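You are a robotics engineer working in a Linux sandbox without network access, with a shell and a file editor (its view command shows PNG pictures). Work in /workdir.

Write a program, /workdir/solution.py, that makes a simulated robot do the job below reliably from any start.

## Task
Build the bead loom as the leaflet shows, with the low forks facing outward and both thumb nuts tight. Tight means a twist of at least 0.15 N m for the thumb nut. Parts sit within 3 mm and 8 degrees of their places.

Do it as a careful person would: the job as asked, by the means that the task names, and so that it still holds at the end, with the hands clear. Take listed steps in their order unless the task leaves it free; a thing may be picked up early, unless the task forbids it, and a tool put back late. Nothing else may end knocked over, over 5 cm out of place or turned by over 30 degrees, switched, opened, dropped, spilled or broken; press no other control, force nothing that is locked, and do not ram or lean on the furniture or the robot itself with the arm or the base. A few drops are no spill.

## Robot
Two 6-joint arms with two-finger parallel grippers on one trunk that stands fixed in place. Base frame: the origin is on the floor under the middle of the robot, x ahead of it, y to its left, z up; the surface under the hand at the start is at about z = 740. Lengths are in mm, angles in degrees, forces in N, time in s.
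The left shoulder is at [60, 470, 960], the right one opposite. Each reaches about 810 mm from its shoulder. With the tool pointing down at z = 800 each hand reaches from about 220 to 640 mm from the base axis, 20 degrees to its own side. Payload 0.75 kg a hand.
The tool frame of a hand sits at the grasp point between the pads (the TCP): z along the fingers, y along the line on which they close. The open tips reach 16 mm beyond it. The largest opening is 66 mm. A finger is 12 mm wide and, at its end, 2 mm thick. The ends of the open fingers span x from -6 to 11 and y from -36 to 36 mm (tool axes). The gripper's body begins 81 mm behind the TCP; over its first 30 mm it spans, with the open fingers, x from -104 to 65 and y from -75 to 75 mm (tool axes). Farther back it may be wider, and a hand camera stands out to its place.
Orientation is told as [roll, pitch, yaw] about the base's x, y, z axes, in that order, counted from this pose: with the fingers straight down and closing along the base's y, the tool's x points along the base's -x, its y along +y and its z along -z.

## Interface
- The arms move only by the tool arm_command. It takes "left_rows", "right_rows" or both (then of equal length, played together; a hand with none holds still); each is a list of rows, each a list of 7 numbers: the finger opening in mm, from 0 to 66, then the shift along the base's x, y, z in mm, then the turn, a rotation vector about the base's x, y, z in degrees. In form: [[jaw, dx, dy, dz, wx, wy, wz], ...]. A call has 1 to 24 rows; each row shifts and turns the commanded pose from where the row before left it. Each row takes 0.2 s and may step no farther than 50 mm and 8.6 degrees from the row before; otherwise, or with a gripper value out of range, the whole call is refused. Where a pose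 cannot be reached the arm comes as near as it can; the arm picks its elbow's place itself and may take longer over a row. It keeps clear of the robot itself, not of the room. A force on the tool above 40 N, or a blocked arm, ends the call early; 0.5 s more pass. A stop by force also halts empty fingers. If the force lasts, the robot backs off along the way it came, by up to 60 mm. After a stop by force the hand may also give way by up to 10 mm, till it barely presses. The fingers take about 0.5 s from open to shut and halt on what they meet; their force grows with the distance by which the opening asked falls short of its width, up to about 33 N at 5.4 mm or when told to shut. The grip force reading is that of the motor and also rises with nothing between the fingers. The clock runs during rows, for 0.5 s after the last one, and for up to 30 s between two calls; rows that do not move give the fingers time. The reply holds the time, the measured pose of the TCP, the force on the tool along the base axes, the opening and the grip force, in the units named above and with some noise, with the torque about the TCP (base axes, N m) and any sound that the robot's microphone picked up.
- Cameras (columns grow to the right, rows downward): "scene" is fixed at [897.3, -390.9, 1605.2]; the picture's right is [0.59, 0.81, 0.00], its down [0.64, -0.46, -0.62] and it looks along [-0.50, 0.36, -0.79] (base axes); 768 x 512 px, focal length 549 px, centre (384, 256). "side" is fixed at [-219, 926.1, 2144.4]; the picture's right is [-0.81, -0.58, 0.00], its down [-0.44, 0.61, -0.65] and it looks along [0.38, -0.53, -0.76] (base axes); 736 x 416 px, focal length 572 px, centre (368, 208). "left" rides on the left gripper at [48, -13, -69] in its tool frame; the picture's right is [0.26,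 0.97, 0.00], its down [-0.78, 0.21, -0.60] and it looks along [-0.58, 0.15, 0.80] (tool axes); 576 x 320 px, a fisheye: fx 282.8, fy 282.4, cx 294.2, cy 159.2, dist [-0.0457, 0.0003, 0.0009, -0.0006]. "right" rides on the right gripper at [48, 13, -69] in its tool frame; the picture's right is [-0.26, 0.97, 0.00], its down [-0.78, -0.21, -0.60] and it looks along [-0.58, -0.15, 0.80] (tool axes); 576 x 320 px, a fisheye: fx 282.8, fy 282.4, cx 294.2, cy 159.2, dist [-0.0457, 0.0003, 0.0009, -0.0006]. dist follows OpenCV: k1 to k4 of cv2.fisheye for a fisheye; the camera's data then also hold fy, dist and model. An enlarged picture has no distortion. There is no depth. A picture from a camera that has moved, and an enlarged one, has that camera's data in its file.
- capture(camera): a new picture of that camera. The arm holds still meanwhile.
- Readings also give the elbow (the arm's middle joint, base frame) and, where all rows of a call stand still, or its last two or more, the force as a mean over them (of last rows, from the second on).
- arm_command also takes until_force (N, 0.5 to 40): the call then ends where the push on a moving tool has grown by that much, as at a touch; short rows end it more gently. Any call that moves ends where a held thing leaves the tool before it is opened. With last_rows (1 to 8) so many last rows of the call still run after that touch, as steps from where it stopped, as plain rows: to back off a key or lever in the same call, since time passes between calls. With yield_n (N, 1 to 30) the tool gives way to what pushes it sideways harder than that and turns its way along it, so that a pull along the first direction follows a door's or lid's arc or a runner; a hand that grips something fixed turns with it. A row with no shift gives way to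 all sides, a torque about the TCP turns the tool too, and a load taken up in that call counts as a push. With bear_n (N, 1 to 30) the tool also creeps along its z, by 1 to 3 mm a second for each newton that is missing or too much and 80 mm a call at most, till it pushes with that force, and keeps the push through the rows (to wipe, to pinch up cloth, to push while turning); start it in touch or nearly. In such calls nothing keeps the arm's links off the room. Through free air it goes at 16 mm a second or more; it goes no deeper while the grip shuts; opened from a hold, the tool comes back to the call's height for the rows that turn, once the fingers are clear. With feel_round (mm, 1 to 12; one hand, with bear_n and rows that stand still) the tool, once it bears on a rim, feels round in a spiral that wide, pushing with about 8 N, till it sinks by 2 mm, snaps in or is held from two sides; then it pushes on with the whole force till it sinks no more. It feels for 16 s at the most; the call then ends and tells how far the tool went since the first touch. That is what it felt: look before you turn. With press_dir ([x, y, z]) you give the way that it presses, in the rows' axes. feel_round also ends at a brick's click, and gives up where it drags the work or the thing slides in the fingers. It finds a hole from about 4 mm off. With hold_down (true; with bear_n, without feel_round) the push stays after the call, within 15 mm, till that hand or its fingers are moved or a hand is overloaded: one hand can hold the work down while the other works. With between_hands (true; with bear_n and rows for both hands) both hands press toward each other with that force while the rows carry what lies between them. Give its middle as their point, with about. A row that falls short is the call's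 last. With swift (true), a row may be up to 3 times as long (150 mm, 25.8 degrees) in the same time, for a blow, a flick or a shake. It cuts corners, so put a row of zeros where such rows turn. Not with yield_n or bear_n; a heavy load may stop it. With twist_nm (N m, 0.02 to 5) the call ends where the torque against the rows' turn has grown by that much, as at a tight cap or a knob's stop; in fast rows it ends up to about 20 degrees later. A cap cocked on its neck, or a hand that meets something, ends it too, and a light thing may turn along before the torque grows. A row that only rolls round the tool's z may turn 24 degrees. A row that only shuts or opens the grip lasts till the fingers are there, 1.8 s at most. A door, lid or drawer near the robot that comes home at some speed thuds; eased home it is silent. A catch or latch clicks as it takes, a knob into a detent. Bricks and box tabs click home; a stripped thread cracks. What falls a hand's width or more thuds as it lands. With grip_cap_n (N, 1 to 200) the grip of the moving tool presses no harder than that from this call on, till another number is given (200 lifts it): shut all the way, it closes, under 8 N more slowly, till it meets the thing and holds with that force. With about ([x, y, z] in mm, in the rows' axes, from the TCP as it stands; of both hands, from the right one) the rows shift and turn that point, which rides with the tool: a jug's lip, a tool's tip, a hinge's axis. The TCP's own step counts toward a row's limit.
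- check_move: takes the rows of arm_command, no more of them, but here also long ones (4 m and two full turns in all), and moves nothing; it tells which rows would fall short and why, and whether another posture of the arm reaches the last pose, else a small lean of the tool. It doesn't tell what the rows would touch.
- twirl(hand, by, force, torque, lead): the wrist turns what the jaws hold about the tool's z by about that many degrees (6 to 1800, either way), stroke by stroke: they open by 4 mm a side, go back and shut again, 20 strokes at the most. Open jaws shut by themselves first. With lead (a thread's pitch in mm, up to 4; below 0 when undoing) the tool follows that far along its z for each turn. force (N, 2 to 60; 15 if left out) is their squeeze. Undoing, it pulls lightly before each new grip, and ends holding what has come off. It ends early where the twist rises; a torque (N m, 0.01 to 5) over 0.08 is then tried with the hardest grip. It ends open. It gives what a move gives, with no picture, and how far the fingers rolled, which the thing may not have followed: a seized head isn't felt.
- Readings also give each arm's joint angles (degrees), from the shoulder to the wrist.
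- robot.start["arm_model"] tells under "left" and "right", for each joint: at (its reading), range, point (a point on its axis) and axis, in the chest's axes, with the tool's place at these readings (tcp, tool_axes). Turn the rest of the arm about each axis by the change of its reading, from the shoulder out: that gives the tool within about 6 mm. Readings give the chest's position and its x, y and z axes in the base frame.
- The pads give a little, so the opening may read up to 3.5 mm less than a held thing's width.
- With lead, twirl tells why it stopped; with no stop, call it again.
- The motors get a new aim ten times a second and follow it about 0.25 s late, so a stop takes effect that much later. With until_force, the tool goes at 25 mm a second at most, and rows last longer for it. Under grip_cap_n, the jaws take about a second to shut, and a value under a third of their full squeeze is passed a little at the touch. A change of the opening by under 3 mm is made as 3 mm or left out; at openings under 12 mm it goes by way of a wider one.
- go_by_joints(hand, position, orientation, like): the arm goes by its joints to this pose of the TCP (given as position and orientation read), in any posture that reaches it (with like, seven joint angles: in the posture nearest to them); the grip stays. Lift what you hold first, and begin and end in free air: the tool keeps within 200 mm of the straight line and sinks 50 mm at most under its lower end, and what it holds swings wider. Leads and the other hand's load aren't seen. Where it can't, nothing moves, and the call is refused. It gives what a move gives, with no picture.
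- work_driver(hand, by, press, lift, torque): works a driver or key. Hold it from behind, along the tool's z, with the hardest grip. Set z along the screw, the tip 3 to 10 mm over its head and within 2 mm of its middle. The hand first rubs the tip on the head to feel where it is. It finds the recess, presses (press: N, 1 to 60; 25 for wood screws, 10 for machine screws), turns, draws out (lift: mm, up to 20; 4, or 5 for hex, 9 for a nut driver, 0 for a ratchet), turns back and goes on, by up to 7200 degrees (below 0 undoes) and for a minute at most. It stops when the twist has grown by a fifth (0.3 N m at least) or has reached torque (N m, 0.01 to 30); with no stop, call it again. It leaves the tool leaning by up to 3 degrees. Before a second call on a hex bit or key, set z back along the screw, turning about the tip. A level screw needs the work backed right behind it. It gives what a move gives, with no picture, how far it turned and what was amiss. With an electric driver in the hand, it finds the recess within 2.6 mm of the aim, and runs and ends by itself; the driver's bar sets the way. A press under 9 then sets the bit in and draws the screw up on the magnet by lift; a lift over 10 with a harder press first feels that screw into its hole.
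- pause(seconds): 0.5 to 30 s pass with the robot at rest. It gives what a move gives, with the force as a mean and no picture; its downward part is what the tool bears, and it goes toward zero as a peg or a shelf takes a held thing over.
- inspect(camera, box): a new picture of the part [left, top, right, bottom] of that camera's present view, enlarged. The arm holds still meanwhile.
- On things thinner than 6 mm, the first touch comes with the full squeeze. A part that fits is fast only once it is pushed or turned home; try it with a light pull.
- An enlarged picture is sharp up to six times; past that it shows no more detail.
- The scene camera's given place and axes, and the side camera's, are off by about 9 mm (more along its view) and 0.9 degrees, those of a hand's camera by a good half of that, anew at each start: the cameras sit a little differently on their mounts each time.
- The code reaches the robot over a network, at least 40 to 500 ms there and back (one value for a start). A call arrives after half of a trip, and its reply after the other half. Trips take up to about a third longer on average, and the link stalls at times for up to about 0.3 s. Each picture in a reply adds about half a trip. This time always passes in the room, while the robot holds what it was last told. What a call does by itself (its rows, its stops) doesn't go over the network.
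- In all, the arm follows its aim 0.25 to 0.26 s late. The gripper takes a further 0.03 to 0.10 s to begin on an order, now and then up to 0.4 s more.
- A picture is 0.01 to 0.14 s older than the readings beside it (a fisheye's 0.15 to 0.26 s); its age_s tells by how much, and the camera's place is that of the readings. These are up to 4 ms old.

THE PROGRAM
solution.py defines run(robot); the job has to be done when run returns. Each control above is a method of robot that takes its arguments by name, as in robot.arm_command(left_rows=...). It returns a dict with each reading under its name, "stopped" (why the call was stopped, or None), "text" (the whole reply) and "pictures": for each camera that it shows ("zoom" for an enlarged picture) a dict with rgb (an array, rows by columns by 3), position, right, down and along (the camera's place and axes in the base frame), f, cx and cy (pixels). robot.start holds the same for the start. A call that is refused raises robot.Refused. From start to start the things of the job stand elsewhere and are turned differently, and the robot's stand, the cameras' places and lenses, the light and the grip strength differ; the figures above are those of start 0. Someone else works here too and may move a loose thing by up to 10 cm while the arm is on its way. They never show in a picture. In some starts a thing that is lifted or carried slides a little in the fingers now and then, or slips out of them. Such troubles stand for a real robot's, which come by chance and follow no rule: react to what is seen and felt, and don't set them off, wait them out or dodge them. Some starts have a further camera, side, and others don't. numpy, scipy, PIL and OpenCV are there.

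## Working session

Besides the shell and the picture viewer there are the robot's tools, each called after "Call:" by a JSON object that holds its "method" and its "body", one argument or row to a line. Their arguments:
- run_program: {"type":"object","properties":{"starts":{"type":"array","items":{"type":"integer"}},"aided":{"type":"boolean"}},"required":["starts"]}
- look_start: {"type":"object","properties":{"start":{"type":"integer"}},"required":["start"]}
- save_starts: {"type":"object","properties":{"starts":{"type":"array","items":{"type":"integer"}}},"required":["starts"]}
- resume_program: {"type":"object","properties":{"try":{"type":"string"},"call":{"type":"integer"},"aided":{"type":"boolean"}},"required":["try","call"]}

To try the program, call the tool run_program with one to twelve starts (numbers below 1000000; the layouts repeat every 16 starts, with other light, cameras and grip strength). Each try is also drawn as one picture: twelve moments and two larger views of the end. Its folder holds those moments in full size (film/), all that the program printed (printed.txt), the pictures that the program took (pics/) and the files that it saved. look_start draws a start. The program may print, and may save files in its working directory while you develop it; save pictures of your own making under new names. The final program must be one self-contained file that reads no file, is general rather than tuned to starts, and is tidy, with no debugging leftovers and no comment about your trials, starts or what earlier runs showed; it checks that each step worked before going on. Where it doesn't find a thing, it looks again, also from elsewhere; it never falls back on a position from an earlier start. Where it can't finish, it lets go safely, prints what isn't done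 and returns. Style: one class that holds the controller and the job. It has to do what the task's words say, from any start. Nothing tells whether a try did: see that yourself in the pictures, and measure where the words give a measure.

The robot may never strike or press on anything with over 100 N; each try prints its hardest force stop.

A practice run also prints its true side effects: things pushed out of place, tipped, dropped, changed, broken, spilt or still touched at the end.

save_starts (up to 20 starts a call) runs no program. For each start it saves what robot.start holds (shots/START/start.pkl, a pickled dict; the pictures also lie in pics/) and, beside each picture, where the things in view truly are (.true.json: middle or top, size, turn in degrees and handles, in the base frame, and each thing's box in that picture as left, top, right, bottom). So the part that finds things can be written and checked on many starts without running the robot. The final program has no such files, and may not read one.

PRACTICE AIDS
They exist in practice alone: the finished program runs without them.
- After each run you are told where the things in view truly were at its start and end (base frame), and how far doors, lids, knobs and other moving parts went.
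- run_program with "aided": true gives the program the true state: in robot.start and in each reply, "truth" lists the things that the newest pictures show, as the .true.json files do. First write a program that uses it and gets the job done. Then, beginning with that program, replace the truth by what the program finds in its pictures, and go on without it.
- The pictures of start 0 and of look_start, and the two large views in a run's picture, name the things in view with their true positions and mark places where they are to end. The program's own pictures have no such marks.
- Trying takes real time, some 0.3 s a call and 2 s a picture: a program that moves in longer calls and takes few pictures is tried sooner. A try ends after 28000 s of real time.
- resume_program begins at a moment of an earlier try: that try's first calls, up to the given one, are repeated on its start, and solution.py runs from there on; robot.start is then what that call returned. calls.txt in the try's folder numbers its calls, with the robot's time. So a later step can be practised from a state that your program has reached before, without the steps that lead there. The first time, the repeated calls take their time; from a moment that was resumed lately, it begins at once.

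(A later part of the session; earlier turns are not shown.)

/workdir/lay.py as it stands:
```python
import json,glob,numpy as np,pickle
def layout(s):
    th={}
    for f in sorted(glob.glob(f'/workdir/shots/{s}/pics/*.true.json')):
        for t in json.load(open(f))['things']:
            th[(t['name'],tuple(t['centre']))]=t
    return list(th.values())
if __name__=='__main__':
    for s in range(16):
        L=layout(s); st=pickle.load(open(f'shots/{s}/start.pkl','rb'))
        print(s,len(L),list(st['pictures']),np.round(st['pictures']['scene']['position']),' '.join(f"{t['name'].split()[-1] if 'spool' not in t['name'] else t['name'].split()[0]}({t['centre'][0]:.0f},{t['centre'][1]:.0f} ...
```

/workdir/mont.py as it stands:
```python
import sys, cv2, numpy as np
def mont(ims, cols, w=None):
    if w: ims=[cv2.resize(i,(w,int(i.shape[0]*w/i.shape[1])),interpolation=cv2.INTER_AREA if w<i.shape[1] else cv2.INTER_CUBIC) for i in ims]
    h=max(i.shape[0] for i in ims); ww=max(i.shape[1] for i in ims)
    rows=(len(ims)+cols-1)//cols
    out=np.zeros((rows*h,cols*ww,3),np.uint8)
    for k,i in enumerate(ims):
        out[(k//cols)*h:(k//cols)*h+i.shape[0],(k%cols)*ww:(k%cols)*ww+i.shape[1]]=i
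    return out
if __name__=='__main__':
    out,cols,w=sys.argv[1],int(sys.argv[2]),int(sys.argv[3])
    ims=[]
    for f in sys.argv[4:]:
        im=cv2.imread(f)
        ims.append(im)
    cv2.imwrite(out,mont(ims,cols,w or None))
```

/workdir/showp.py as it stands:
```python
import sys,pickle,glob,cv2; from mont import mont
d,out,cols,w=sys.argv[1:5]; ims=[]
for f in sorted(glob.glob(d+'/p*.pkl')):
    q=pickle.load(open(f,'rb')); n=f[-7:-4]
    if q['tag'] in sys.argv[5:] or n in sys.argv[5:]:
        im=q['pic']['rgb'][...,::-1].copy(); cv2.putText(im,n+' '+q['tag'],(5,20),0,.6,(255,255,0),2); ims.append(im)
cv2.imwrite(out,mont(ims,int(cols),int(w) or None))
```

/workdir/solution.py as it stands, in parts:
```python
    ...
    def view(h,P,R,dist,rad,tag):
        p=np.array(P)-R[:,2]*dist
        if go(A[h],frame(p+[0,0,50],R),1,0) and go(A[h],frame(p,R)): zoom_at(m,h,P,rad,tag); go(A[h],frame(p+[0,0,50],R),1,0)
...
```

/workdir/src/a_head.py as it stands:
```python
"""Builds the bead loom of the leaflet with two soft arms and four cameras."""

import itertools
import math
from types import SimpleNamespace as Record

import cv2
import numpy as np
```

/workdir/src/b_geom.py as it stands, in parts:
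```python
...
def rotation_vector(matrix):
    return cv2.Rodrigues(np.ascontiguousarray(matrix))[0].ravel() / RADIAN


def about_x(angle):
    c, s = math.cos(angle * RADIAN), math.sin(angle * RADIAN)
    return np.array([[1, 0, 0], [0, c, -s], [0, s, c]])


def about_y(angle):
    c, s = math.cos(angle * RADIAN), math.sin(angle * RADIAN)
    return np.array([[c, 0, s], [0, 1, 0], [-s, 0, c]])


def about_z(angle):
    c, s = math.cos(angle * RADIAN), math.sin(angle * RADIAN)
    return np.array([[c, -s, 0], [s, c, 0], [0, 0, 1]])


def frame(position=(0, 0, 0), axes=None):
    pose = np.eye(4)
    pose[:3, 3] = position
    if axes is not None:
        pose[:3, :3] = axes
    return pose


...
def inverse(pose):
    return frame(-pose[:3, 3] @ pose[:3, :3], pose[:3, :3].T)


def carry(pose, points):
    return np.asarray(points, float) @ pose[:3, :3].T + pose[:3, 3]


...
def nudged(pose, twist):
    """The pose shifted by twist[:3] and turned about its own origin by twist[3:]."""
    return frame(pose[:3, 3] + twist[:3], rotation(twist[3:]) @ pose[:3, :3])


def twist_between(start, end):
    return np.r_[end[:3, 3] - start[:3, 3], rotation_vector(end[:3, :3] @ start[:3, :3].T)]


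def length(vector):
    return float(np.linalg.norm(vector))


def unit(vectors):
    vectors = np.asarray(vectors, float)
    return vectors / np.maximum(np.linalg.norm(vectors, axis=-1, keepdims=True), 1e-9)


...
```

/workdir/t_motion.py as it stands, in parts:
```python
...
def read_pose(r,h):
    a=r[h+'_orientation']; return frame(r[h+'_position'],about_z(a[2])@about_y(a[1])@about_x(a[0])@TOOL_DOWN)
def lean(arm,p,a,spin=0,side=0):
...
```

View /workdir/v/a.png

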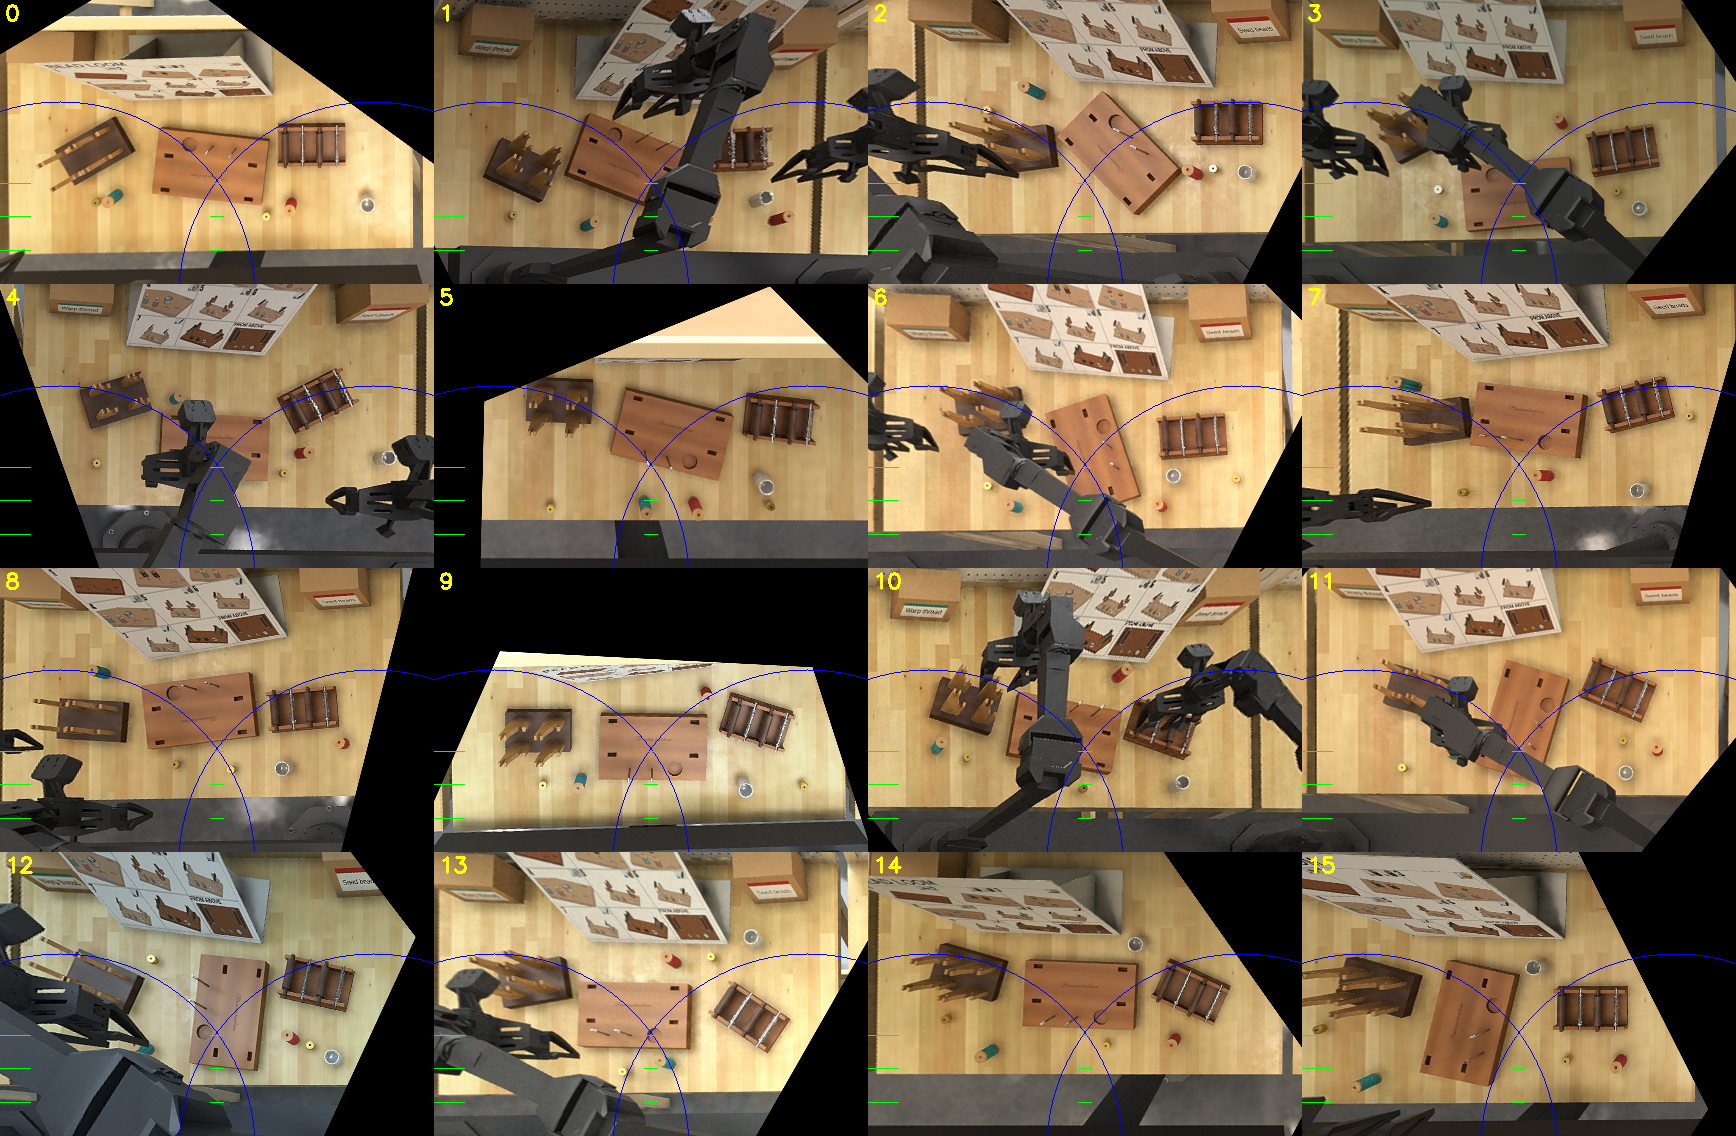

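```bash
cd /workdir
cat > src/d_sight.py <<'E'


# --------------------------------------------------------------------------- seeing

def camera_pose(picture):
    left, _, right = np.linalg.svd(np.array([picture["right"], picture["down"], picture["along"]], float).T)
    return frame(picture["position"], left @ right)


def view_of(picture, pose):
    """A picture in logarithmic colours, so that an edge counts the same in light and shade."""
    image = cv2.GaussianBlur(np.log(picture["rgb"].astype(np.float32) + 25), (0, 0), 0.7)
    return Record(image=image, pose=pose, f=picture["f"], centre=np.array([picture["cx"], picture["cy"]]) - 0.5)


def project(view, points):
    local = (points - view.pose[:3, 3]) @ view.pose[:3, :3]
    return local[..., :2] / np.maximum(local[..., 2:], 1e-3) * view.f + view.centre


def inside(view, pixels, border=3):
    return ((pixels > border) & (pixels < np.array(view.image.shape[1::-1]) - border)).all(-1)


def sample(image, pixels):
    grid = pixels.reshape(len(pixels), -1, 2).astype(np.float32)
    values = cv2.remap(image, grid, None, cv2.INTER_LINEAR, borderMode=cv2.BORDER_REPLICATE)
    return values.reshape(pixels.shape[:-1] + image.shape[2:])


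def hidden(points, eye, solids):
    """Which points lie behind one of the convex solids, each an array of planes."""
    result = np.zeros(len(points), bool)
    for planes in solids:
        near = points @ planes[:, :3].T + planes[:, 3]
        far = planes[:, :3] @ eye + planes[:, 3]
        cross = near / np.where(abs(near - far) < 1e-9, 1e-9, near - far)
        enter = np.where(near > far, cross, 0).max(1)
        leave = np.where(near <= far, cross, 1).min(1)
        result |= np.maximum(enter, 0) < np.minimum(leave, 1)
    return result


def placed(solids, pose):
    back = inverse(pose)
    return [planes @ back for planes in solids]


def contours(view, shape, pose, blockers):
    """The points and directions, in the shape's frame, of the edges that the view can show."""
    eye = carry(inverse(pose), view.pose[:3, 3])
    pieces = [shape.edges]
    for start, end, radius in shape.rods:
        axis = unit(end - start)
        across = eye - start - axis * ((eye - start) @ axis)
        part = min(radius / max(length(across), 1e-6), 1)
        for side in (-1, 1):
            offset = radius * (part * unit(across) + side * math.sqrt(1 - part ** 2) * np.cross(axis, unit(across)))
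            pieces.append(line(start + offset, end + offset, shape.pitch))
    edges = np.vstack(pieces)
    edges = edges[inside(view, project(view, carry(pose, edges[:, :3])))]
    edges = edges[~hidden(edges[:, :3], eye, shape.solids + placed(blockers, inverse(pose)))]
    return edges[:, :3], edges[:, 3:]


def imaged(view, pose, points, tangents):
    """Pixels and unit normals of edge points."""
    pixels = project(view, carry(pose, points))
    along = unit(project(view, carry(pose, points + 0.1 * tangents)) - pixels)
    return pixels, along[:, ::-1] * (1, -1)


def edge_profiles(view, pixels, normals, reach):
    """How clearly an edge runs across each normal, at each whole pixel from -reach to reach."""
    along = normals[:, ::-1] * (1, -1)
    grid = (pixels[:, None, None] + normals[:, None, None] * np.arange(-reach - 2, reach + 3)[:, None, None]
            + along[:, None, None] * np.array([-1.5, 0, 1.5])[:, None])
    colours = sample(view.image, grid)
    across = np.linalg.norm((colours[:, 2:] - colours[:, :-2]).mean(2), axis=-1) / 2
    lengthwise = np.linalg.norm(colours[:, 1:-1, 2] - colours[:, 1:-1, 0], axis=-1) / 3
    return across, across ** 2 / (across ** 2 + 4 * lengthwise ** 2 + FAINT ** 2)


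def edge_offsets(view, pixels, normals, width):
    """For each point the offset of the likeliest edge within about width pixels, and its clearness."""
    reach = int(2.5 * width) + 2
    strength, clearness = edge_profiles(view, pixels, normals, reach)
    before, middle, after = strength[:, :-2], strength[:, 1:-1], strength[:, 2:]
    peak = (middle > before) & (middle >= after)
    offsets = np.arange(-reach, reach + 1) + np.where(
        peak, (after - before) / np.maximum(2 * (2 * middle - before - after), 1e-9), 0)
    merit = peak * clearness[:, 1:-1] * np.exp(-0.5 * (offsets / width) ** 2)
    rank = merit * np.minimum(middle, 0.15) ** 0.5
    best = np.arange(len(pixels)), rank.argmax(1)
    return offsets[best], merit[best]


def edge_slopes(view, pose, points, normals):
    """Pixels that each point moves along its normal for a unit twist of the pose."""
    arms = points @ pose[:3, :3].T
    local = (arms + pose[:3, 3] - view.pose[:3, 3]) @ view.pose[:3, :3]
    depth = local[:, 2:]
    slopes = np.c_[normals, -(normals * local[:, :2]).sum(1, keepdims=True) / depth] * view.f / depth
    slopes = slopes @ view.pose[:3, :3].T
    return np.c_[slopes, np.cross(arms, slopes) * RADIAN]


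def refine(view, shape, pose, expected, doubt, blockers=(), width=4.0):
    """Draws the shape's edges onto those of the view; doubt is the covariance about the expected pose."""
    prior = np.linalg.inv(doubt)
    found = Record(pose=pose, weight=np.zeros((6, 6)), score=0.0, count=0)
    for step in range(12):
        if step % 4 == 0:
            points, tangents = contours(view, shape, pose, blockers)
        if len(points) < 8:
            return found
        pixels, normals = imaged(view, pose, points, tangents)
        offsets, merit = edge_offsets(view, pixels, normals, width)
        slopes = edge_slopes(view, pose, points, normals)
        weight = slopes.T * merit / (0.7 * width) ** 2
        change = np.linalg.solve(weight @ slopes + prior, weight @ offsets + prior @ twist_between(pose, expected))
        pose, width = nudged(pose, change), max(1.2, width * 0.78)
    return Record(pose=pose, weight=weight @ slopes, score=float(merit.mean()), count=len(points))
E
cat > src/c_shapes.py <<'E'


# --------------------------------------------------------------------------- shapes

FAINT = 0.02


def line(start, end, pitch):
    """Points along an edge, each followed by the edge's direction."""
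    start, end = np.asarray(start, float), np.asarray(end, float)
    count = max(1, round(length(end - start) / pitch))
    points = start + np.outer((np.arange(count) + 0.5) / count, end - start)
    return np.c_[points, np.tile(unit(end - start), (count, 1))]


def chain(corners, pitch):
    return np.vstack([line(a, b, pitch) for a, b in zip(corners, corners[1:])])


def rectangle(x, y, z, half_x, half_y, pitch):
    return chain([(x + a * half_x, y + b * half_y, z) for a, b in ((1, 1), (-1, 1), (-1, -1), (1, -1), (1, 1))], pitch)


def ring(x, y, z, radius, pitch):
    angles = np.linspace(0, 2 * math.pi, max(10, round(2 * math.pi * radius / pitch)), endpoint=False)
    cos, sin = np.cos(angles), np.sin(angles)
    return np.c_[x + radius * cos, y + radius * sin, z + 0 * cos, -sin, cos, 0 * cos]


def hull(corners, shrink=0.25):
    """The planes that bound a convex solid."""
    planes = np.unique(ConvexHull(np.asarray(corners, float)).equations.round(4), axis=0)
    return planes + (0, 0, 0, shrink)


def cuboid(low, high):
    return hull(list(itertools.product(*zip(low, high))))


def drum(x, y, low, high, radius):
    return hull(np.vstack([ring(x, y, z, radius, radius / 3.5)[:, :3] for z in (low, high)]), 0.1)


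def rod(start, end, radius):
    return np.array(start, float), np.array(end, float), radius


def shape_of(edges, solids, rods=(), pitch=3.0):
    return Record(edges=np.vstack(edges), solids=list(solids), rods=list(rods), pitch=pitch)
E
sed -i 's/^import numpy as np$/import numpy as np\nfrom scipy.spatial import ConvexHull/' src/a_head.py
cat > dev.py <<'E'
import sys,pickle,glob,json,time; sys.path.insert(0,'/workdir')
for _f in sorted(glob.glob('/workdir/src/*.py')): exec(compile(open(_f).read(),_f,'exec'))
from mont import mont
np.set_printoptions(precision=2,suppress=True,linewidth=190)
def read_pose(r,h):
    a=r[h+'_orientation']; return frame(r[h+'_position'],about_z(a[2])@about_y(a[1])@about_x(a[0])@TOOL_DOWN)
def P(run,n): return pickle.load(open(glob.glob(f'/workdir/runs/{run:03d}_*')[0]+f'/p{n:03d}.pkl','rb'))
def bgr(view): return np.clip(np.exp(view.image)-25,0,255).astype('u1')[...,::-1].copy()
def draw(view,items,im=None,k=1,text=''):
    if im is None: im=cv2.resize(bgr(view),None,fx=k,fy=k,interpolation=cv2.INTER_CUBIC)
    for shape,pose,bl,*c in items:
        p,t=contours(view,shape,pose,bl)
        if not len(p): continue
        px,n=imaged(view,pose,p,t); o,m=edge_offsets(view,px,n,1.2)
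        for u,mm in zip(px,m):
            cv2.circle(im,tuple(int(round(((x+.5)*k-.5)*16)) for x in u),int(16*1.0),c[0] if c else ((0,255,0) if mm>.4 else (255,0,255)),-1,cv2.LINE_AA,4)
    if text: cv2.putText(im,text,(4,16),0,.5,(0,0,0),3); cv2.putText(im,text,(4,16),0,.5,(255,255,0),1)
    return im
def rectify(view,pose,x0,x1,y0,y1,res,grid=10):
    xs=np.arange(x0,x1,res); ys=np.arange(y1,y0,-res); X,Y=np.meshgrid(xs,ys)
    im=sample(bgr(view),project(view,carry(pose,np.stack([X,Y,0*X],-1))))
    if grid:
        o=im.copy()
        for x in range(int(np.ceil(x0/grid))*grid,int(x1)+1,grid):
            c=int(round((x-x0)/res)); cv2.line(o,(c,0),(c,len(ys)),(255,255,0)); cv2.putText(im,str(x),(c+2,12),0,.4,(255,0,0))
        for y in range(int(np.ceil(y0/grid))*grid,int(y1)+1,grid):
            c=int(round((y1-y)/res)); cv2.line(o,(0,c),(len(xs),c),(255,255,0)); cv2.putText(im,str(y),(2,c-2),0,.4,(255,0,0))
        im=cv2.addWeighted(im,.7,o,.3,0)
    return im
E
python3 - <<'E'
from dev import *
q=P(11,6); print({k:v for k,v in q['pic'].items() if k!='rgb'}); print(q['r'].keys())
for n in (1,6,7,8,43,48): 
    q=P(11,n); T=read_pose(q['r'],q['cam']); L=inverse(T)@camera_pose(q['pic']); print(L[:3,3],rotation_vector(L[:3,:3]),q['pic']['f'],q['pic']['cx'],q['r'][q['cam']+'_width'])
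E
python3 showp.py runs/011_start0 v/a.png 5 380 006 007 008 009 010 011 012 013 014 015 048 049 050 051 052
```

```text
{'position': array([ 497.7, -121.8,  951.2]), 'right': array([-0.33, -0.94, -0.13]), 'down': array([-0.72,  0.16,  0.67]), 'along': array([-0.61,  0.31, -0.73]), 'f': 207.8, 'cx': 304.2, 'cy': 286.2, 'age_s': 0.238}
dict_keys(['stopped', 'text', 't', 'left_position', 'left_orientation', 'left_force', 'left_mean force', 'left_moment', 'left_width', 'left_grip_force', 'left_joint angles', 'left_elbow', 'right_position', 'right_orientation', 'right_force', 'right_mean force', 'right_moment', 'right_width', 'right_grip_force', 'right_joint angles', 'right_elbow', "right joints allow a turn about the tool's z of", 'chest position', 'chest axes', 'truth', 'pictures'])
[ 48.4   12.95 -68.84] [-25.59 -33.33 100.78] 294.8 303.0 66.0
[ 47.46  12.38 -68.81] [-25.78 -33.38 100.78] 207.8 304.2 66.0
[ 48.58  12.54 -68.92] [-25.59 -33.27 100.8 ] 207.8 304.2 66.0
[ 47.51  12.78 -68.75] [-25.81 -33.4  100.74] 207.8 304.2 66.0
[ 47.12 -12.49 -69.13] [-31.1  -23.87  72.47] 294.8 303.0 66.0
[ 48.61 -12.71 -69.06] [-31.17 -24.06  72.39] 207.8 304.2 66.0
```

View /workdir/v/a.png

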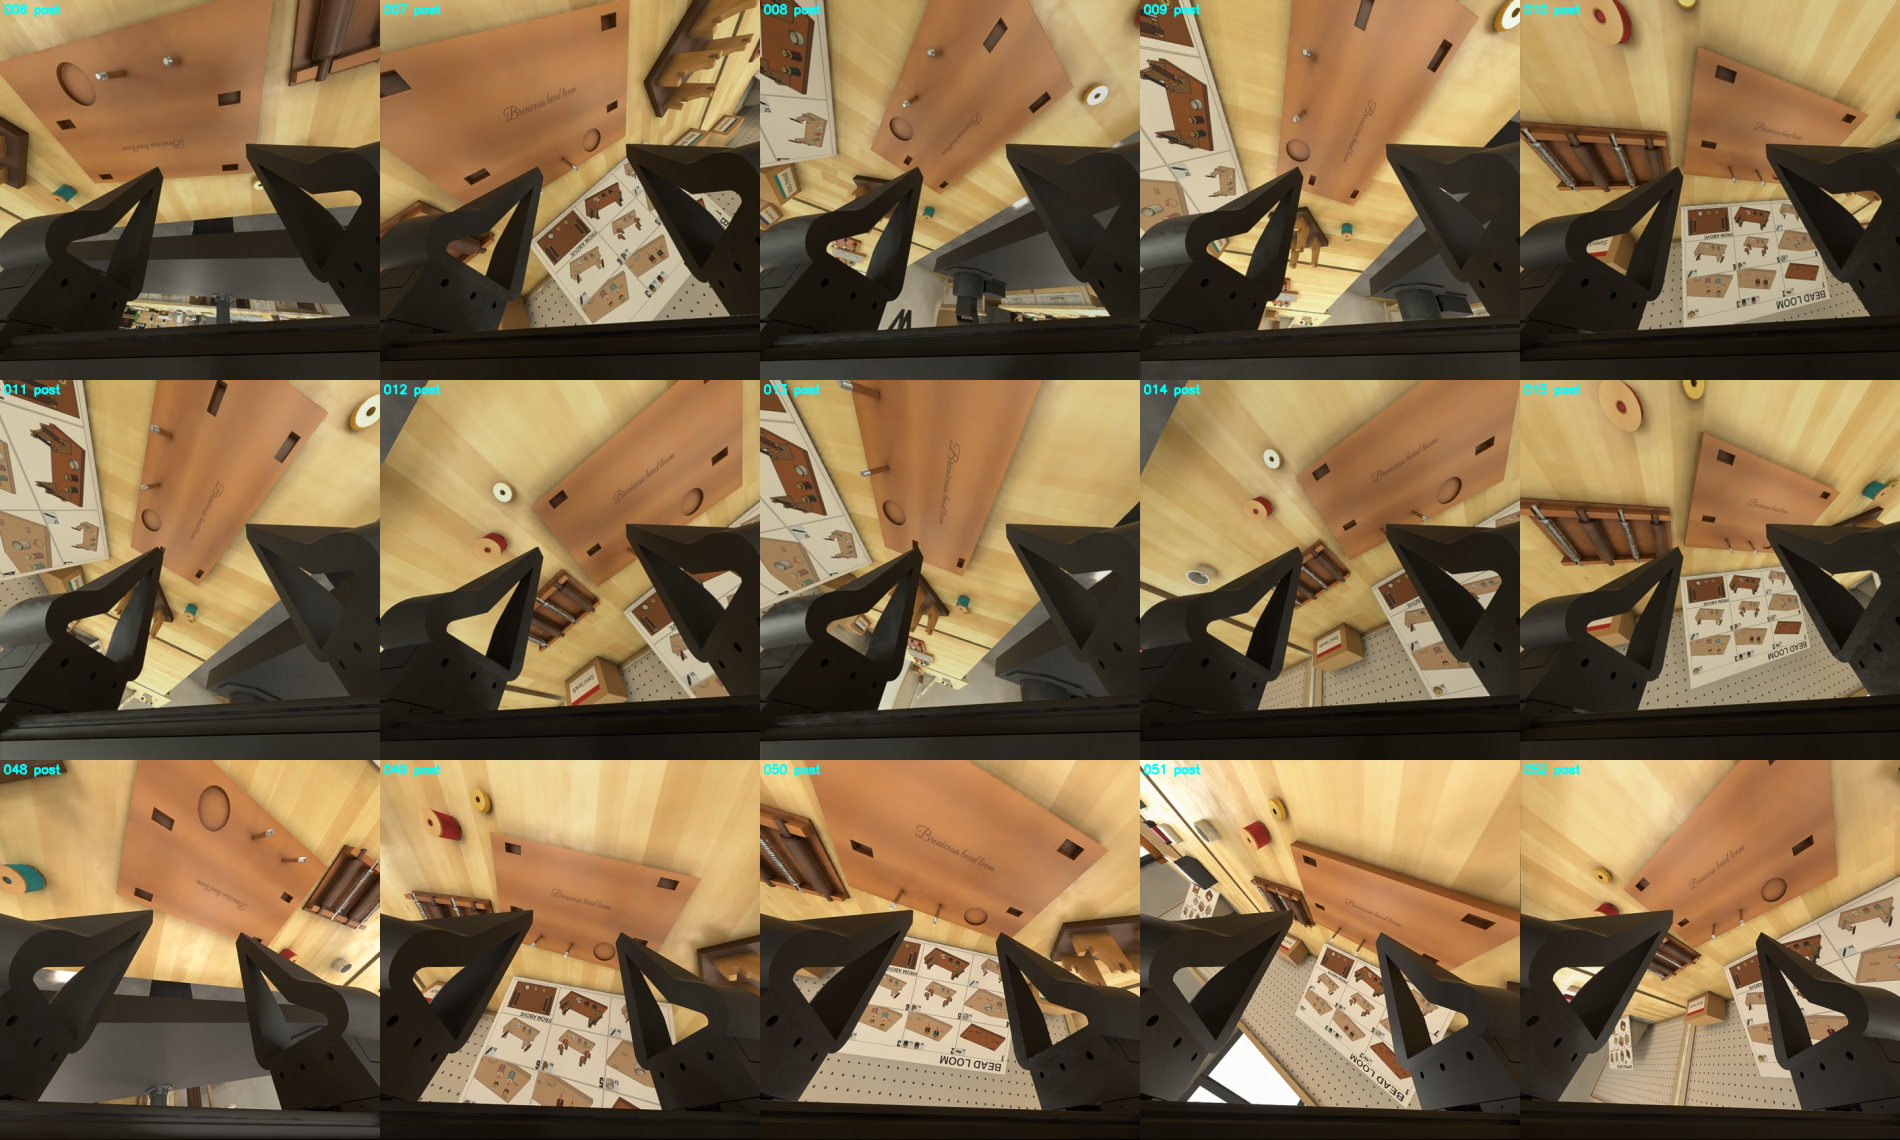

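```bash
cd /workdir; python3 - <<'E'
from dev import *
ims=[]
for n in (1,2,43,44):
    q=P(11,n); im=q['pic']['rgb'][...,::-1]; im=((im/255.)**.5*255).astype('u1')
    im=cv2.resize(im[130:576],None,fx=1.7,fy=1.7,interpolation=cv2.INTER_CUBIC)
    for x in range(0,576,50):
        for y in range(150,576,50):
            cv2.circle(im,(int(x*1.7),int((y-130)*1.7)),2,(255,255,0),-1)
            if x%100==0 and y%100==0: cv2.putText(im,f'{x},{y}',(int(x*1.7)+3,int((y-130)*1.7)),0,.4,(255,255,0))
    ims.append(im); print(q['r'][q['cam']+'_width'])
cv2.imwrite('v/a.png',mont(ims,2))
print([P(11,n)['r']['right_width'] for n in range(1,6)],[P(11,n)['r']['left_width'] for n in range(43,48)])
E
```

```text
66.0
45.0
66.0
45.0
[66.0, 45.0, 24.0, 12.0, 0.0] [66.0, 45.0, 24.0, 12.0, 0.0]
```

View /workdir/v/a.png

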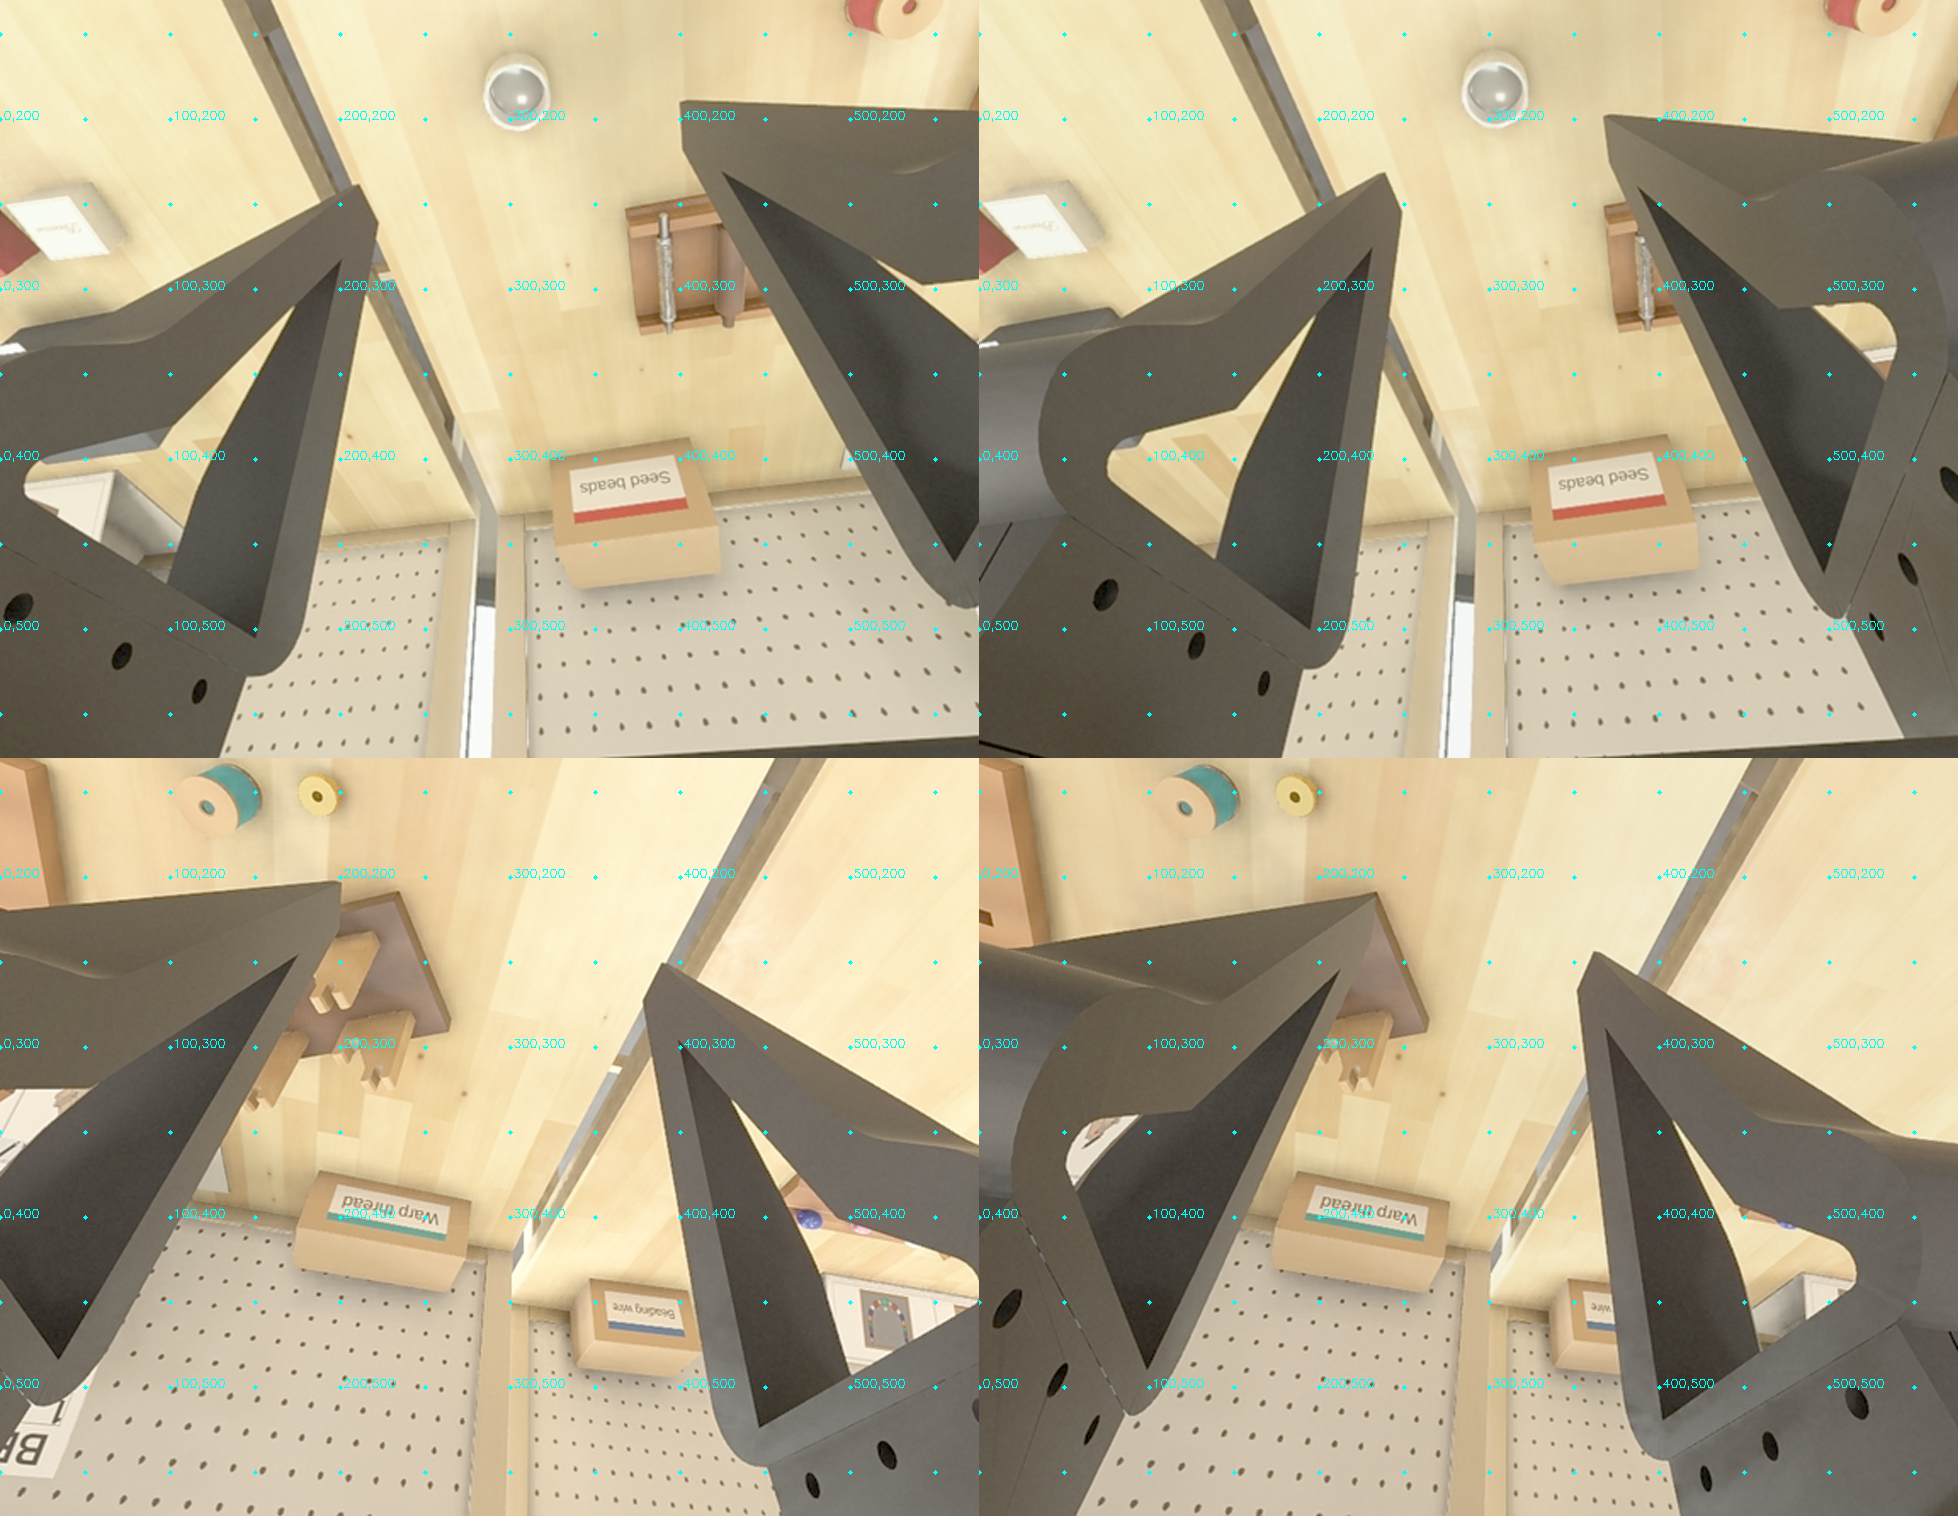

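```bash
cd /workdir; cat > t_fing.py <<'E'
from dev import *
from scipy.optimize import least_squares
D={1:{-1:dict(A=(359,185),B=(378,222),C=(341,260),D=(257,637),E=(160,447),H0=(18,607),H1=(121,655),H2=(199,691)),1:dict(A=(680,101),B=(683,149),C=(722,172),D=(954,560),E=(922,284))},
2:{-1:dict(A=(1385,173),B=(1402,211),C=(1371,249),D=(1311,629),E=(1236,409),H0=(1105,594),H1=(1196,645),H2=(1263,683)),1:dict(A=(1604,114),B=(1609,161),C=(1639,187),D=(1826,572),E=(1779,308),H0=(1948,479),H1=(1907,569),H2=(1877,626))},
43:{-1:dict(A=(341,882),B=(339,929),C=(298,954),D=(59,1358)),1:dict(A=(662,963),B=(643,999),C=(679,1039),D=(760,1426),H1=(886,1454),H2=(812,1485))},
44:{-1:dict(A=(1376,892),B=(1372,937),C=(1340,968),D=(1148,1368),E=(1191,1110),H0=(1007,1307),H1=(1057,1380),H2=(1092,1430)),1:dict(A=(1594,951),B=(1577,988),C=(1606,1029),D=(1662,1421),E=(1736,1204),H0=(1857,1403),H1=(1770,1446),H2=(1706,1478))}}
N=['A','B','C','D','E','H0','H1','H2']
V={}
for n in D:
    q=P(11,n); T=read_pose(q['r'],q['cam']); V[n]=(view_of(q['pic'],inverse(T)@camera_pose(q['pic'])),q['r'][q['cam']+'_width'],q['cam']=='left')
L={k:v[0].pose for k,v in V.items()}
def res(x):
    X=x[12:].reshape(-1,3); r=[x[:12]/np.tile([3,3,3,.5,.5,.5],2)]
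    for n in D:
        v,w,l=V[n]; v.pose=nudged(L[n],x[6*l:6*l+6])
        for s in D[n]:
            for k,u in D[n][s].items():
                u=np.array([(u[0]%979+.5)/1.7-.5,(u[1]%758+.5)/1.7-.5+130]); p=X[N.index(k)]
                r.append(project(v,np.array([p[0],s*(p[1]+w/2),p[2]]))-u)
    return np.concatenate(r)
s=least_squares(res,np.r_[np.zeros(12),np.tile([0,0,-20],8)])
print(s.x[:12]); print(dict(zip(N,s.x[12:].reshape(-1,3)))); print(np.abs(s.fun[12:]).mean(),np.abs(s.fun[12:]).max())
E
python3 t_fing.py
```

```text
[-2.73 -1.27 -1.39 -0.1   0.06  0.72  2.73  1.79  1.39  0.1  -0.12 -0.43]
{'A': array([ 6.67,  0.55, 25.7 ]), 'B': array([-2.46, -0.03, 24.36]), 'C': array([0.35, 2.26, 7.07]), 'D': array([-18.53,   7.24, -47.21]), 'E': array([  9.65,   5.78, -36.08]), 'H0': array([ 10.59,   8.23, -53.58]), 'H1': array([ -1.47,   8.06, -53.66]), 'H2': array([-12.95,   7.68, -53.8 ])}
0.7954813365653508 9.964719315638149
```

```bash
cd /workdir; cat >> dev.py <<'E'
from scipy.optimize import least_squares
def fish_to_pin(p,f=230,size=576):
    u,v=np.meshgrid(np.arange(size)-size/2+.5,np.arange(size)-size/2+.5); r=np.hypot(u,v)/f; th=np.arctan(r); k=p['dist']
    td=th*(1+k[0]*th**2+k[1]*th**4+k[2]*th**6+k[3]*th**8); s=td/np.maximum(r,1e-9)/f
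    im=cv2.remap(p['rgb'],(p['f']*u*s+p['cx']-.5).astype('f4'),(p['fy']*v*s+p['cy']-.5).astype('f4'),cv2.INTER_CUBIC,borderMode=cv2.BORDER_REPLICATE)
    return dict(p,rgb=im,f=f,cx=size/2,cy=size/2)
def param_fit(model,x0,sig,widths=(6,4,3,2,1.5,1.2,1.2),mask=None):
    """model(x)-> list of (view,points,tangents) with constant counts."""
    x=np.array(x0,float); sig=np.array(sig,float)
    for w in widths:
        tg=[]
        for i,(v,p,t) in enumerate(model(x)):
            px,n=imaged(v,np.eye(4),p,t); o,m=edge_offsets(v,px,n,w); m=m*inside(v,px)
            if mask is not None: m=m*mask(i,x,v,p)
            tg.append((px+n*o[:,None],n,np.sqrt(m)/(.7*w)))
        def res(x): return np.concatenate([((project(v,p)-a)*n).sum(1)*m for (v,p,t),(a,n,m) in zip(model(x),tg)]+[(x-x0)/sig])
        s=least_squares(res,x,x_scale=sig,max_nfev=3); x=s.x
    r=s.fun[:-len(x)]; print('rms',np.sqrt((r**2).sum()/sum((m**2).sum() for a,n,m in tg)),'merit',np.mean(np.concatenate([m**2 for a,n,m in tg]))*(.7*w)**2)
    return x
def seg(a,b,n):
    a=np.array(a,float);b=np.array(b,float); return np.c_[a+np.outer((np.arange(n)+.5)/n,b-a),np.tile(unit(b-a),(n,1))]
def dots(view,p,t,k=1,text=''):
    im=cv2.resize(bgr(view),None,fx=k,fy=k,interpolation=cv2.INTER_CUBIC)
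    px,n=imaged(view,np.eye(4),p,t); o,m=edge_offsets(view,px,n,1.2)
    for u,mm in zip(px,m):
        if abs(u).max()<2000: cv2.circle(im,tuple(int(round(((x+.5)*k-.5)*16)) for x in u),16,((0,255,0) if mm>.4 else (255,0,255)),-1,cv2.LINE_AA,4)
    if text: cv2.putText(im,text,(4,16),0,.5,(255,255,0),1)
    return im
E
cat > t_fing2.py <<'E'
from dev import *
V=[]
for n in (1,2,3,43,44,45):
    q=P(11,n); T=read_pose(q['r'],q['cam']); V.append((view_of(q['pic'],inverse(T)@camera_pose(q['pic'])),q['r'][q['cam']+'_width'],q['cam']=='left'))
L=[v[0].pose for v in V]
# initial F from the pictures
v=V[0][0]; v2=V[1][0]
def ray(v,u):
    u=np.array([(u[0]%979+.5)/1.7-.5,(u[1]%758+.5)/1.7-.5+130]); return v.pose[:3,:3]@np.r_[(u-v.centre)/v.f,1]
def plane(v,a,b,s,w):
    n=unit(np.cross(ray(v,a),ray(v,b))); o=v.pose[:3,3].copy(); o[1]=s*o[1]-w/2; n[1]*=s; return n,n@o
e0=np.array([-2.73,-1.27,-1.39,-0.1,0.06,0.72]); v.pose=nudged(L[0],e0); v2.pose=nudged(L[1],e0)
for pl,z in (([plane(v,(356,185),(100,316),-1,66),plane(v,(683,100),(978,110),1,66),plane(v2,(1380,174),(1100,320),-1,45),plane(v2,(1606,114),(1900,142),1,45)],-15),
 ([plane(v,(378,222),(304,620),-1,66),plane(v,(683,149),(915,560),1,66),plane(v2,(1402,211),(1348,610),-1,45),plane(v2,(1609,161),(1795,560),1,45)],-40)):
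    A=np.array([p[0] for p in pl]); b=np.array([p[1] for p in pl])
    for zz in (25,z): print(zz,np.linalg.lstsq(A[:,:2],b-A[:,2]*zz,rcond=None)[:2])
E
python3 t_fing2.py
```

```text
25 (array([7.04, 0.99]), array([0.05]))
-15 (array([17.61, 10.48]), array([0.43]))
25 (array([-2.47,  0.11]), array([0.]))
-40 (array([-25.8 ,   6.75]), array([0.16]))
```

```bash
cd /workdir; cat > t_fing3.py <<'E'
from dev import *
V=[]
for n in (1,2,3,43,44,45):
    q=P(11,n); T=read_pose(q['r'],q['cam']); V.append((view_of(q['pic'],inverse(T)@camera_pose(q['pic'])),q['r'][q['cam']+'_width'],q['cam']=='left'))
L=[v[0].pose for v in V]
def fing(g,w,far=True):
    E=[]
    for s in (-1,1):
        f=lambda x,y,z:np.array([x,s*(y+w/2),z])
        Ao=f(g[0],g[1],24);F=f(g[2],g[3],-5); A=f(g[4],g[5],g[6]);B=f(g[7],g[8],g[9]); Bo=f(g[10],g[11],23); G=f(g[12],g[13],-40)
        E+=[seg(Ao,F,30),seg(A*.9+B*.1,A*.1+B*.9,8),seg(Bo,G,40)]
    return np.vstack(E)
def model(x):
    out=[]
    for (v,w,l),T in zip(V,L):
        v.pose=nudged(T,x[6*l:6*l+6]); E=fing(x[12:],w); out.append((v,E[:,:3],E[:,3:]))
    return out
g0=[7.3,1.2,15,8.1,6.7,0,25,-2.5,0,25,-3.2,.3,-25.8,6.75]
x=param_fit(model,np.r_[-2.73,-1.27,-1.39,-0.1,0.06,0.72,2.73,1.79,1.39,0.1,-0.12,-0.43,g0],np.r_[np.tile([3,3,3,.5,.5,.5],2),[2]*4,.01,1,2,.01,1,2,[2]*4])
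print(x[:12]); print(x[12:].round(2).tolist())
cv2.imwrite('v/a.png',mont([dots(*m) for m in model(x)],3))
E=fing(x[12:],66); sh=shape_of([E],[])
R=[]
for s in range(16):
    st=pickle.load(open(f'shots/{s}/start.pkl','rb'))
    for h in ('left','right'):
        p=fish_to_pin(st['pictures'][h]); v=view_of(p,inverse(read_pose(st,h))@camera_pose(p))
        v.image[:128-25]=v.image[128-25]; 
        E=fing(x[12:],st[h+'_width']); sh=shape_of([E[E[:,2]>-25]],[])
        best=None
        for k in range(12):
            T0=frame(np.random.randn(3)*3*(k>0))
            f=refine(v,sh,T0,np.eye(4),np.diag([5,5,5,.6,.6,.6])**2,width=10)
            if best is None or f.score>best.score: best=f
        e=twist_between(v.pose,inverse(best.pose)@v.pose); R.append(e); print(s,h,round(best.score,2),e,v.pose[:3,3],st[h+'_width'])
R=np.array(R); print(R.mean(0),R.std(0)); print(R[::2].mean(0),R[1::2].mean(0))
E
python3 t_fing3.py
```

```text
rms 0.30803747514837 merit 0.9130647928460752
[-2.11 -1.43 -1.61  0.06 -0.11  0.31  3.05  1.29  1.04 -0.15 -0.03 -0.58]
[7.59, 1.52, 13.42, 14.29, 6.7, 0.09, 24.28, -2.5, -0.12, 23.69, -2.46, -0.04, -25.8, 6.54]
0 left 0.96 [ 3.12  1.45  1.04 -0.09  0.04 -0.32] [ 46.91 -12.06 -69.14] 66.0
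0 right 0.88 [-2.05 -1.57 -1.49 -0.03 -0.1   0.22] [ 48.37  12.73 -68.76] 66.0
1 left 0.92 [-2.46 -4.04  6.29 -0.51  0.38 -0.23] [ 48.2  -13.4  -68.78] 65.9
1 right 0.86 [-0.28 11.38  6.96  1.13 -0.03  4.78] [ 47.22  12.71 -68.57] 65.9
2 left 0.93 [-1.59  0.55  5.88  0.09 -0.01 -0.27] [ 48.33 -12.45 -69.41] 65.9
2 right 0.67 [-2.83  2.19 -4.26 -0.06  0.03 -0.94] [ 47.47  12.17 -68.72] 65.9
3 left 0.9 [ 9.27  1.27  1.28  0.19 -0.09  1.3 ] [ 44.07 -12.57 -64.85] 66.0
3 right 0.86 [ 0.15  1.23  7.9   0.11 -0.13 -0.3 ] [ 47.36  13.11 -68.41] 66.0
4 left 0.58 [-10.88   1.73   4.8   -0.66   0.03  -0.21] [ 48.46 -12.34 -69.  ] 66.0
4 right 0.97 [-4.35 -3.42  7.96 -0.46 -0.18 -0.11] [ 47.89  12.35 -68.76] 66.0
5 left 0.92 [ 0.33 -2.31  4.11 -0.51  0.1   0.11] [ 47.19 -13.56 -69.18] 65.9
5 right 0.82 [ 4.67  2.06  8.05  0.1   0.55 -1.38] [ 47.26  13.23 -68.39] 65.9
6 left 0.95 [-4.69 -3.22 14.3  -0.15 -0.28  0.02] [ 48.01 -13.14 -69.16] 65.9
6 right 0.82 [-1.53 -0.23 20.25 -0.13  0.11 -1.46] [ 47.47  12.74 -69.26] 65.9
7 left 0.92 [ 2.29  0.9  10.01 -0.15  0.27  0.03] [ 47.29 -12.91 -69.27] 66.0
7 right 0.94 [-2.54 -2.93  7.96  0.32  0.16  0.09] [ 47.39  13.27 -68.66] 66.0
8 left 0.95 [-3.33 -3.89  4.38 -0.28 -0.42  0.01] [ 47.36 -13.94 -69.13] 66.0
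8 right 0.95 [ 6.76 -2.51  7.81  0.19  0.11 -0.12] [ 47.27  13.03 -68.79] 66.0
9 left 0.66 [-1.97 -4.46 16.87 -0.65  0.23 -1.6 ] [ 48.42 -12.2  -69.21] 65.9
9 right 0.91 [-7.71  1.73 13.59  0.28  0.58  0.17] [ 48.01  11.92 -68.52] 65.9
10 left 0.91 [ 1.24  0.56 12.55 -0.39  0.1   0.22] [ 49.03 -12.84 -68.93] 66.0
10 right 0.89 [-0.2   2.11  5.34 -0.11  0.61  0.39] [ 47.54  12.37 -68.62] 66.0
11 left 0.95 [-1.05 -1.93 10.26 -0.46  0.01 -0.55] [ 47.16 -12.39 -69.24] 66.0
11 right 0.97 [-6.37  0.07 12.3   0.16  0.04  0.37] [ 48.34  13.13 -68.76] 66.0
12 left 0.95 [ 0.81  1.32  6.37  0.22 -0.24 -0.31] [ 48.26 -13.4  -69.16] 66.0
12 right 0.97 [ 1.38  3.82 10.26  0.35 -0.26  0.01] [ 47.04  13.03 -68.57] 66.0
13 left 0.94 [-0.42 -0.13 11.04  0.01 -0.04 -0.38] [ 47.02 -11.96 -69.07] 65.9
13 right 0.92 [ 4.39 -0.19  8.13  0.03  0.21  0.16] [ 48.35  12.71 -69.07] 65.9
14 left 0.96 [-2.29  2.71  5.52  0.09 -0.47 -0.46] [ 47.71 -13.58 -69.32] 65.9
14 right 0.94 [-2.66 -0.9  11.02  0.28  0.05  0.51] [ 47.24  13.03 -68.57] 65.9
15 left 0.91 [ 6.17 -2.78 -3.26 -0.49 -0.27 -0.13] [ 47.89 -12.54 -67.84] 66.0
15 right 0.86 [ 6.66  1.59  5.46  0.3  -0.33  0.4 ] [ 47.54  12.17 -68.81] 66.0
[-0.37  0.07  7.46 -0.04  0.02  0.  ] [4.28 3.01 5.28 0.36 0.26 1.03]
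[-0.34 -0.77  6.97 -0.23 -0.04 -0.17] [-0.41  0.9   7.95  0.15  0.09  0.17]
```

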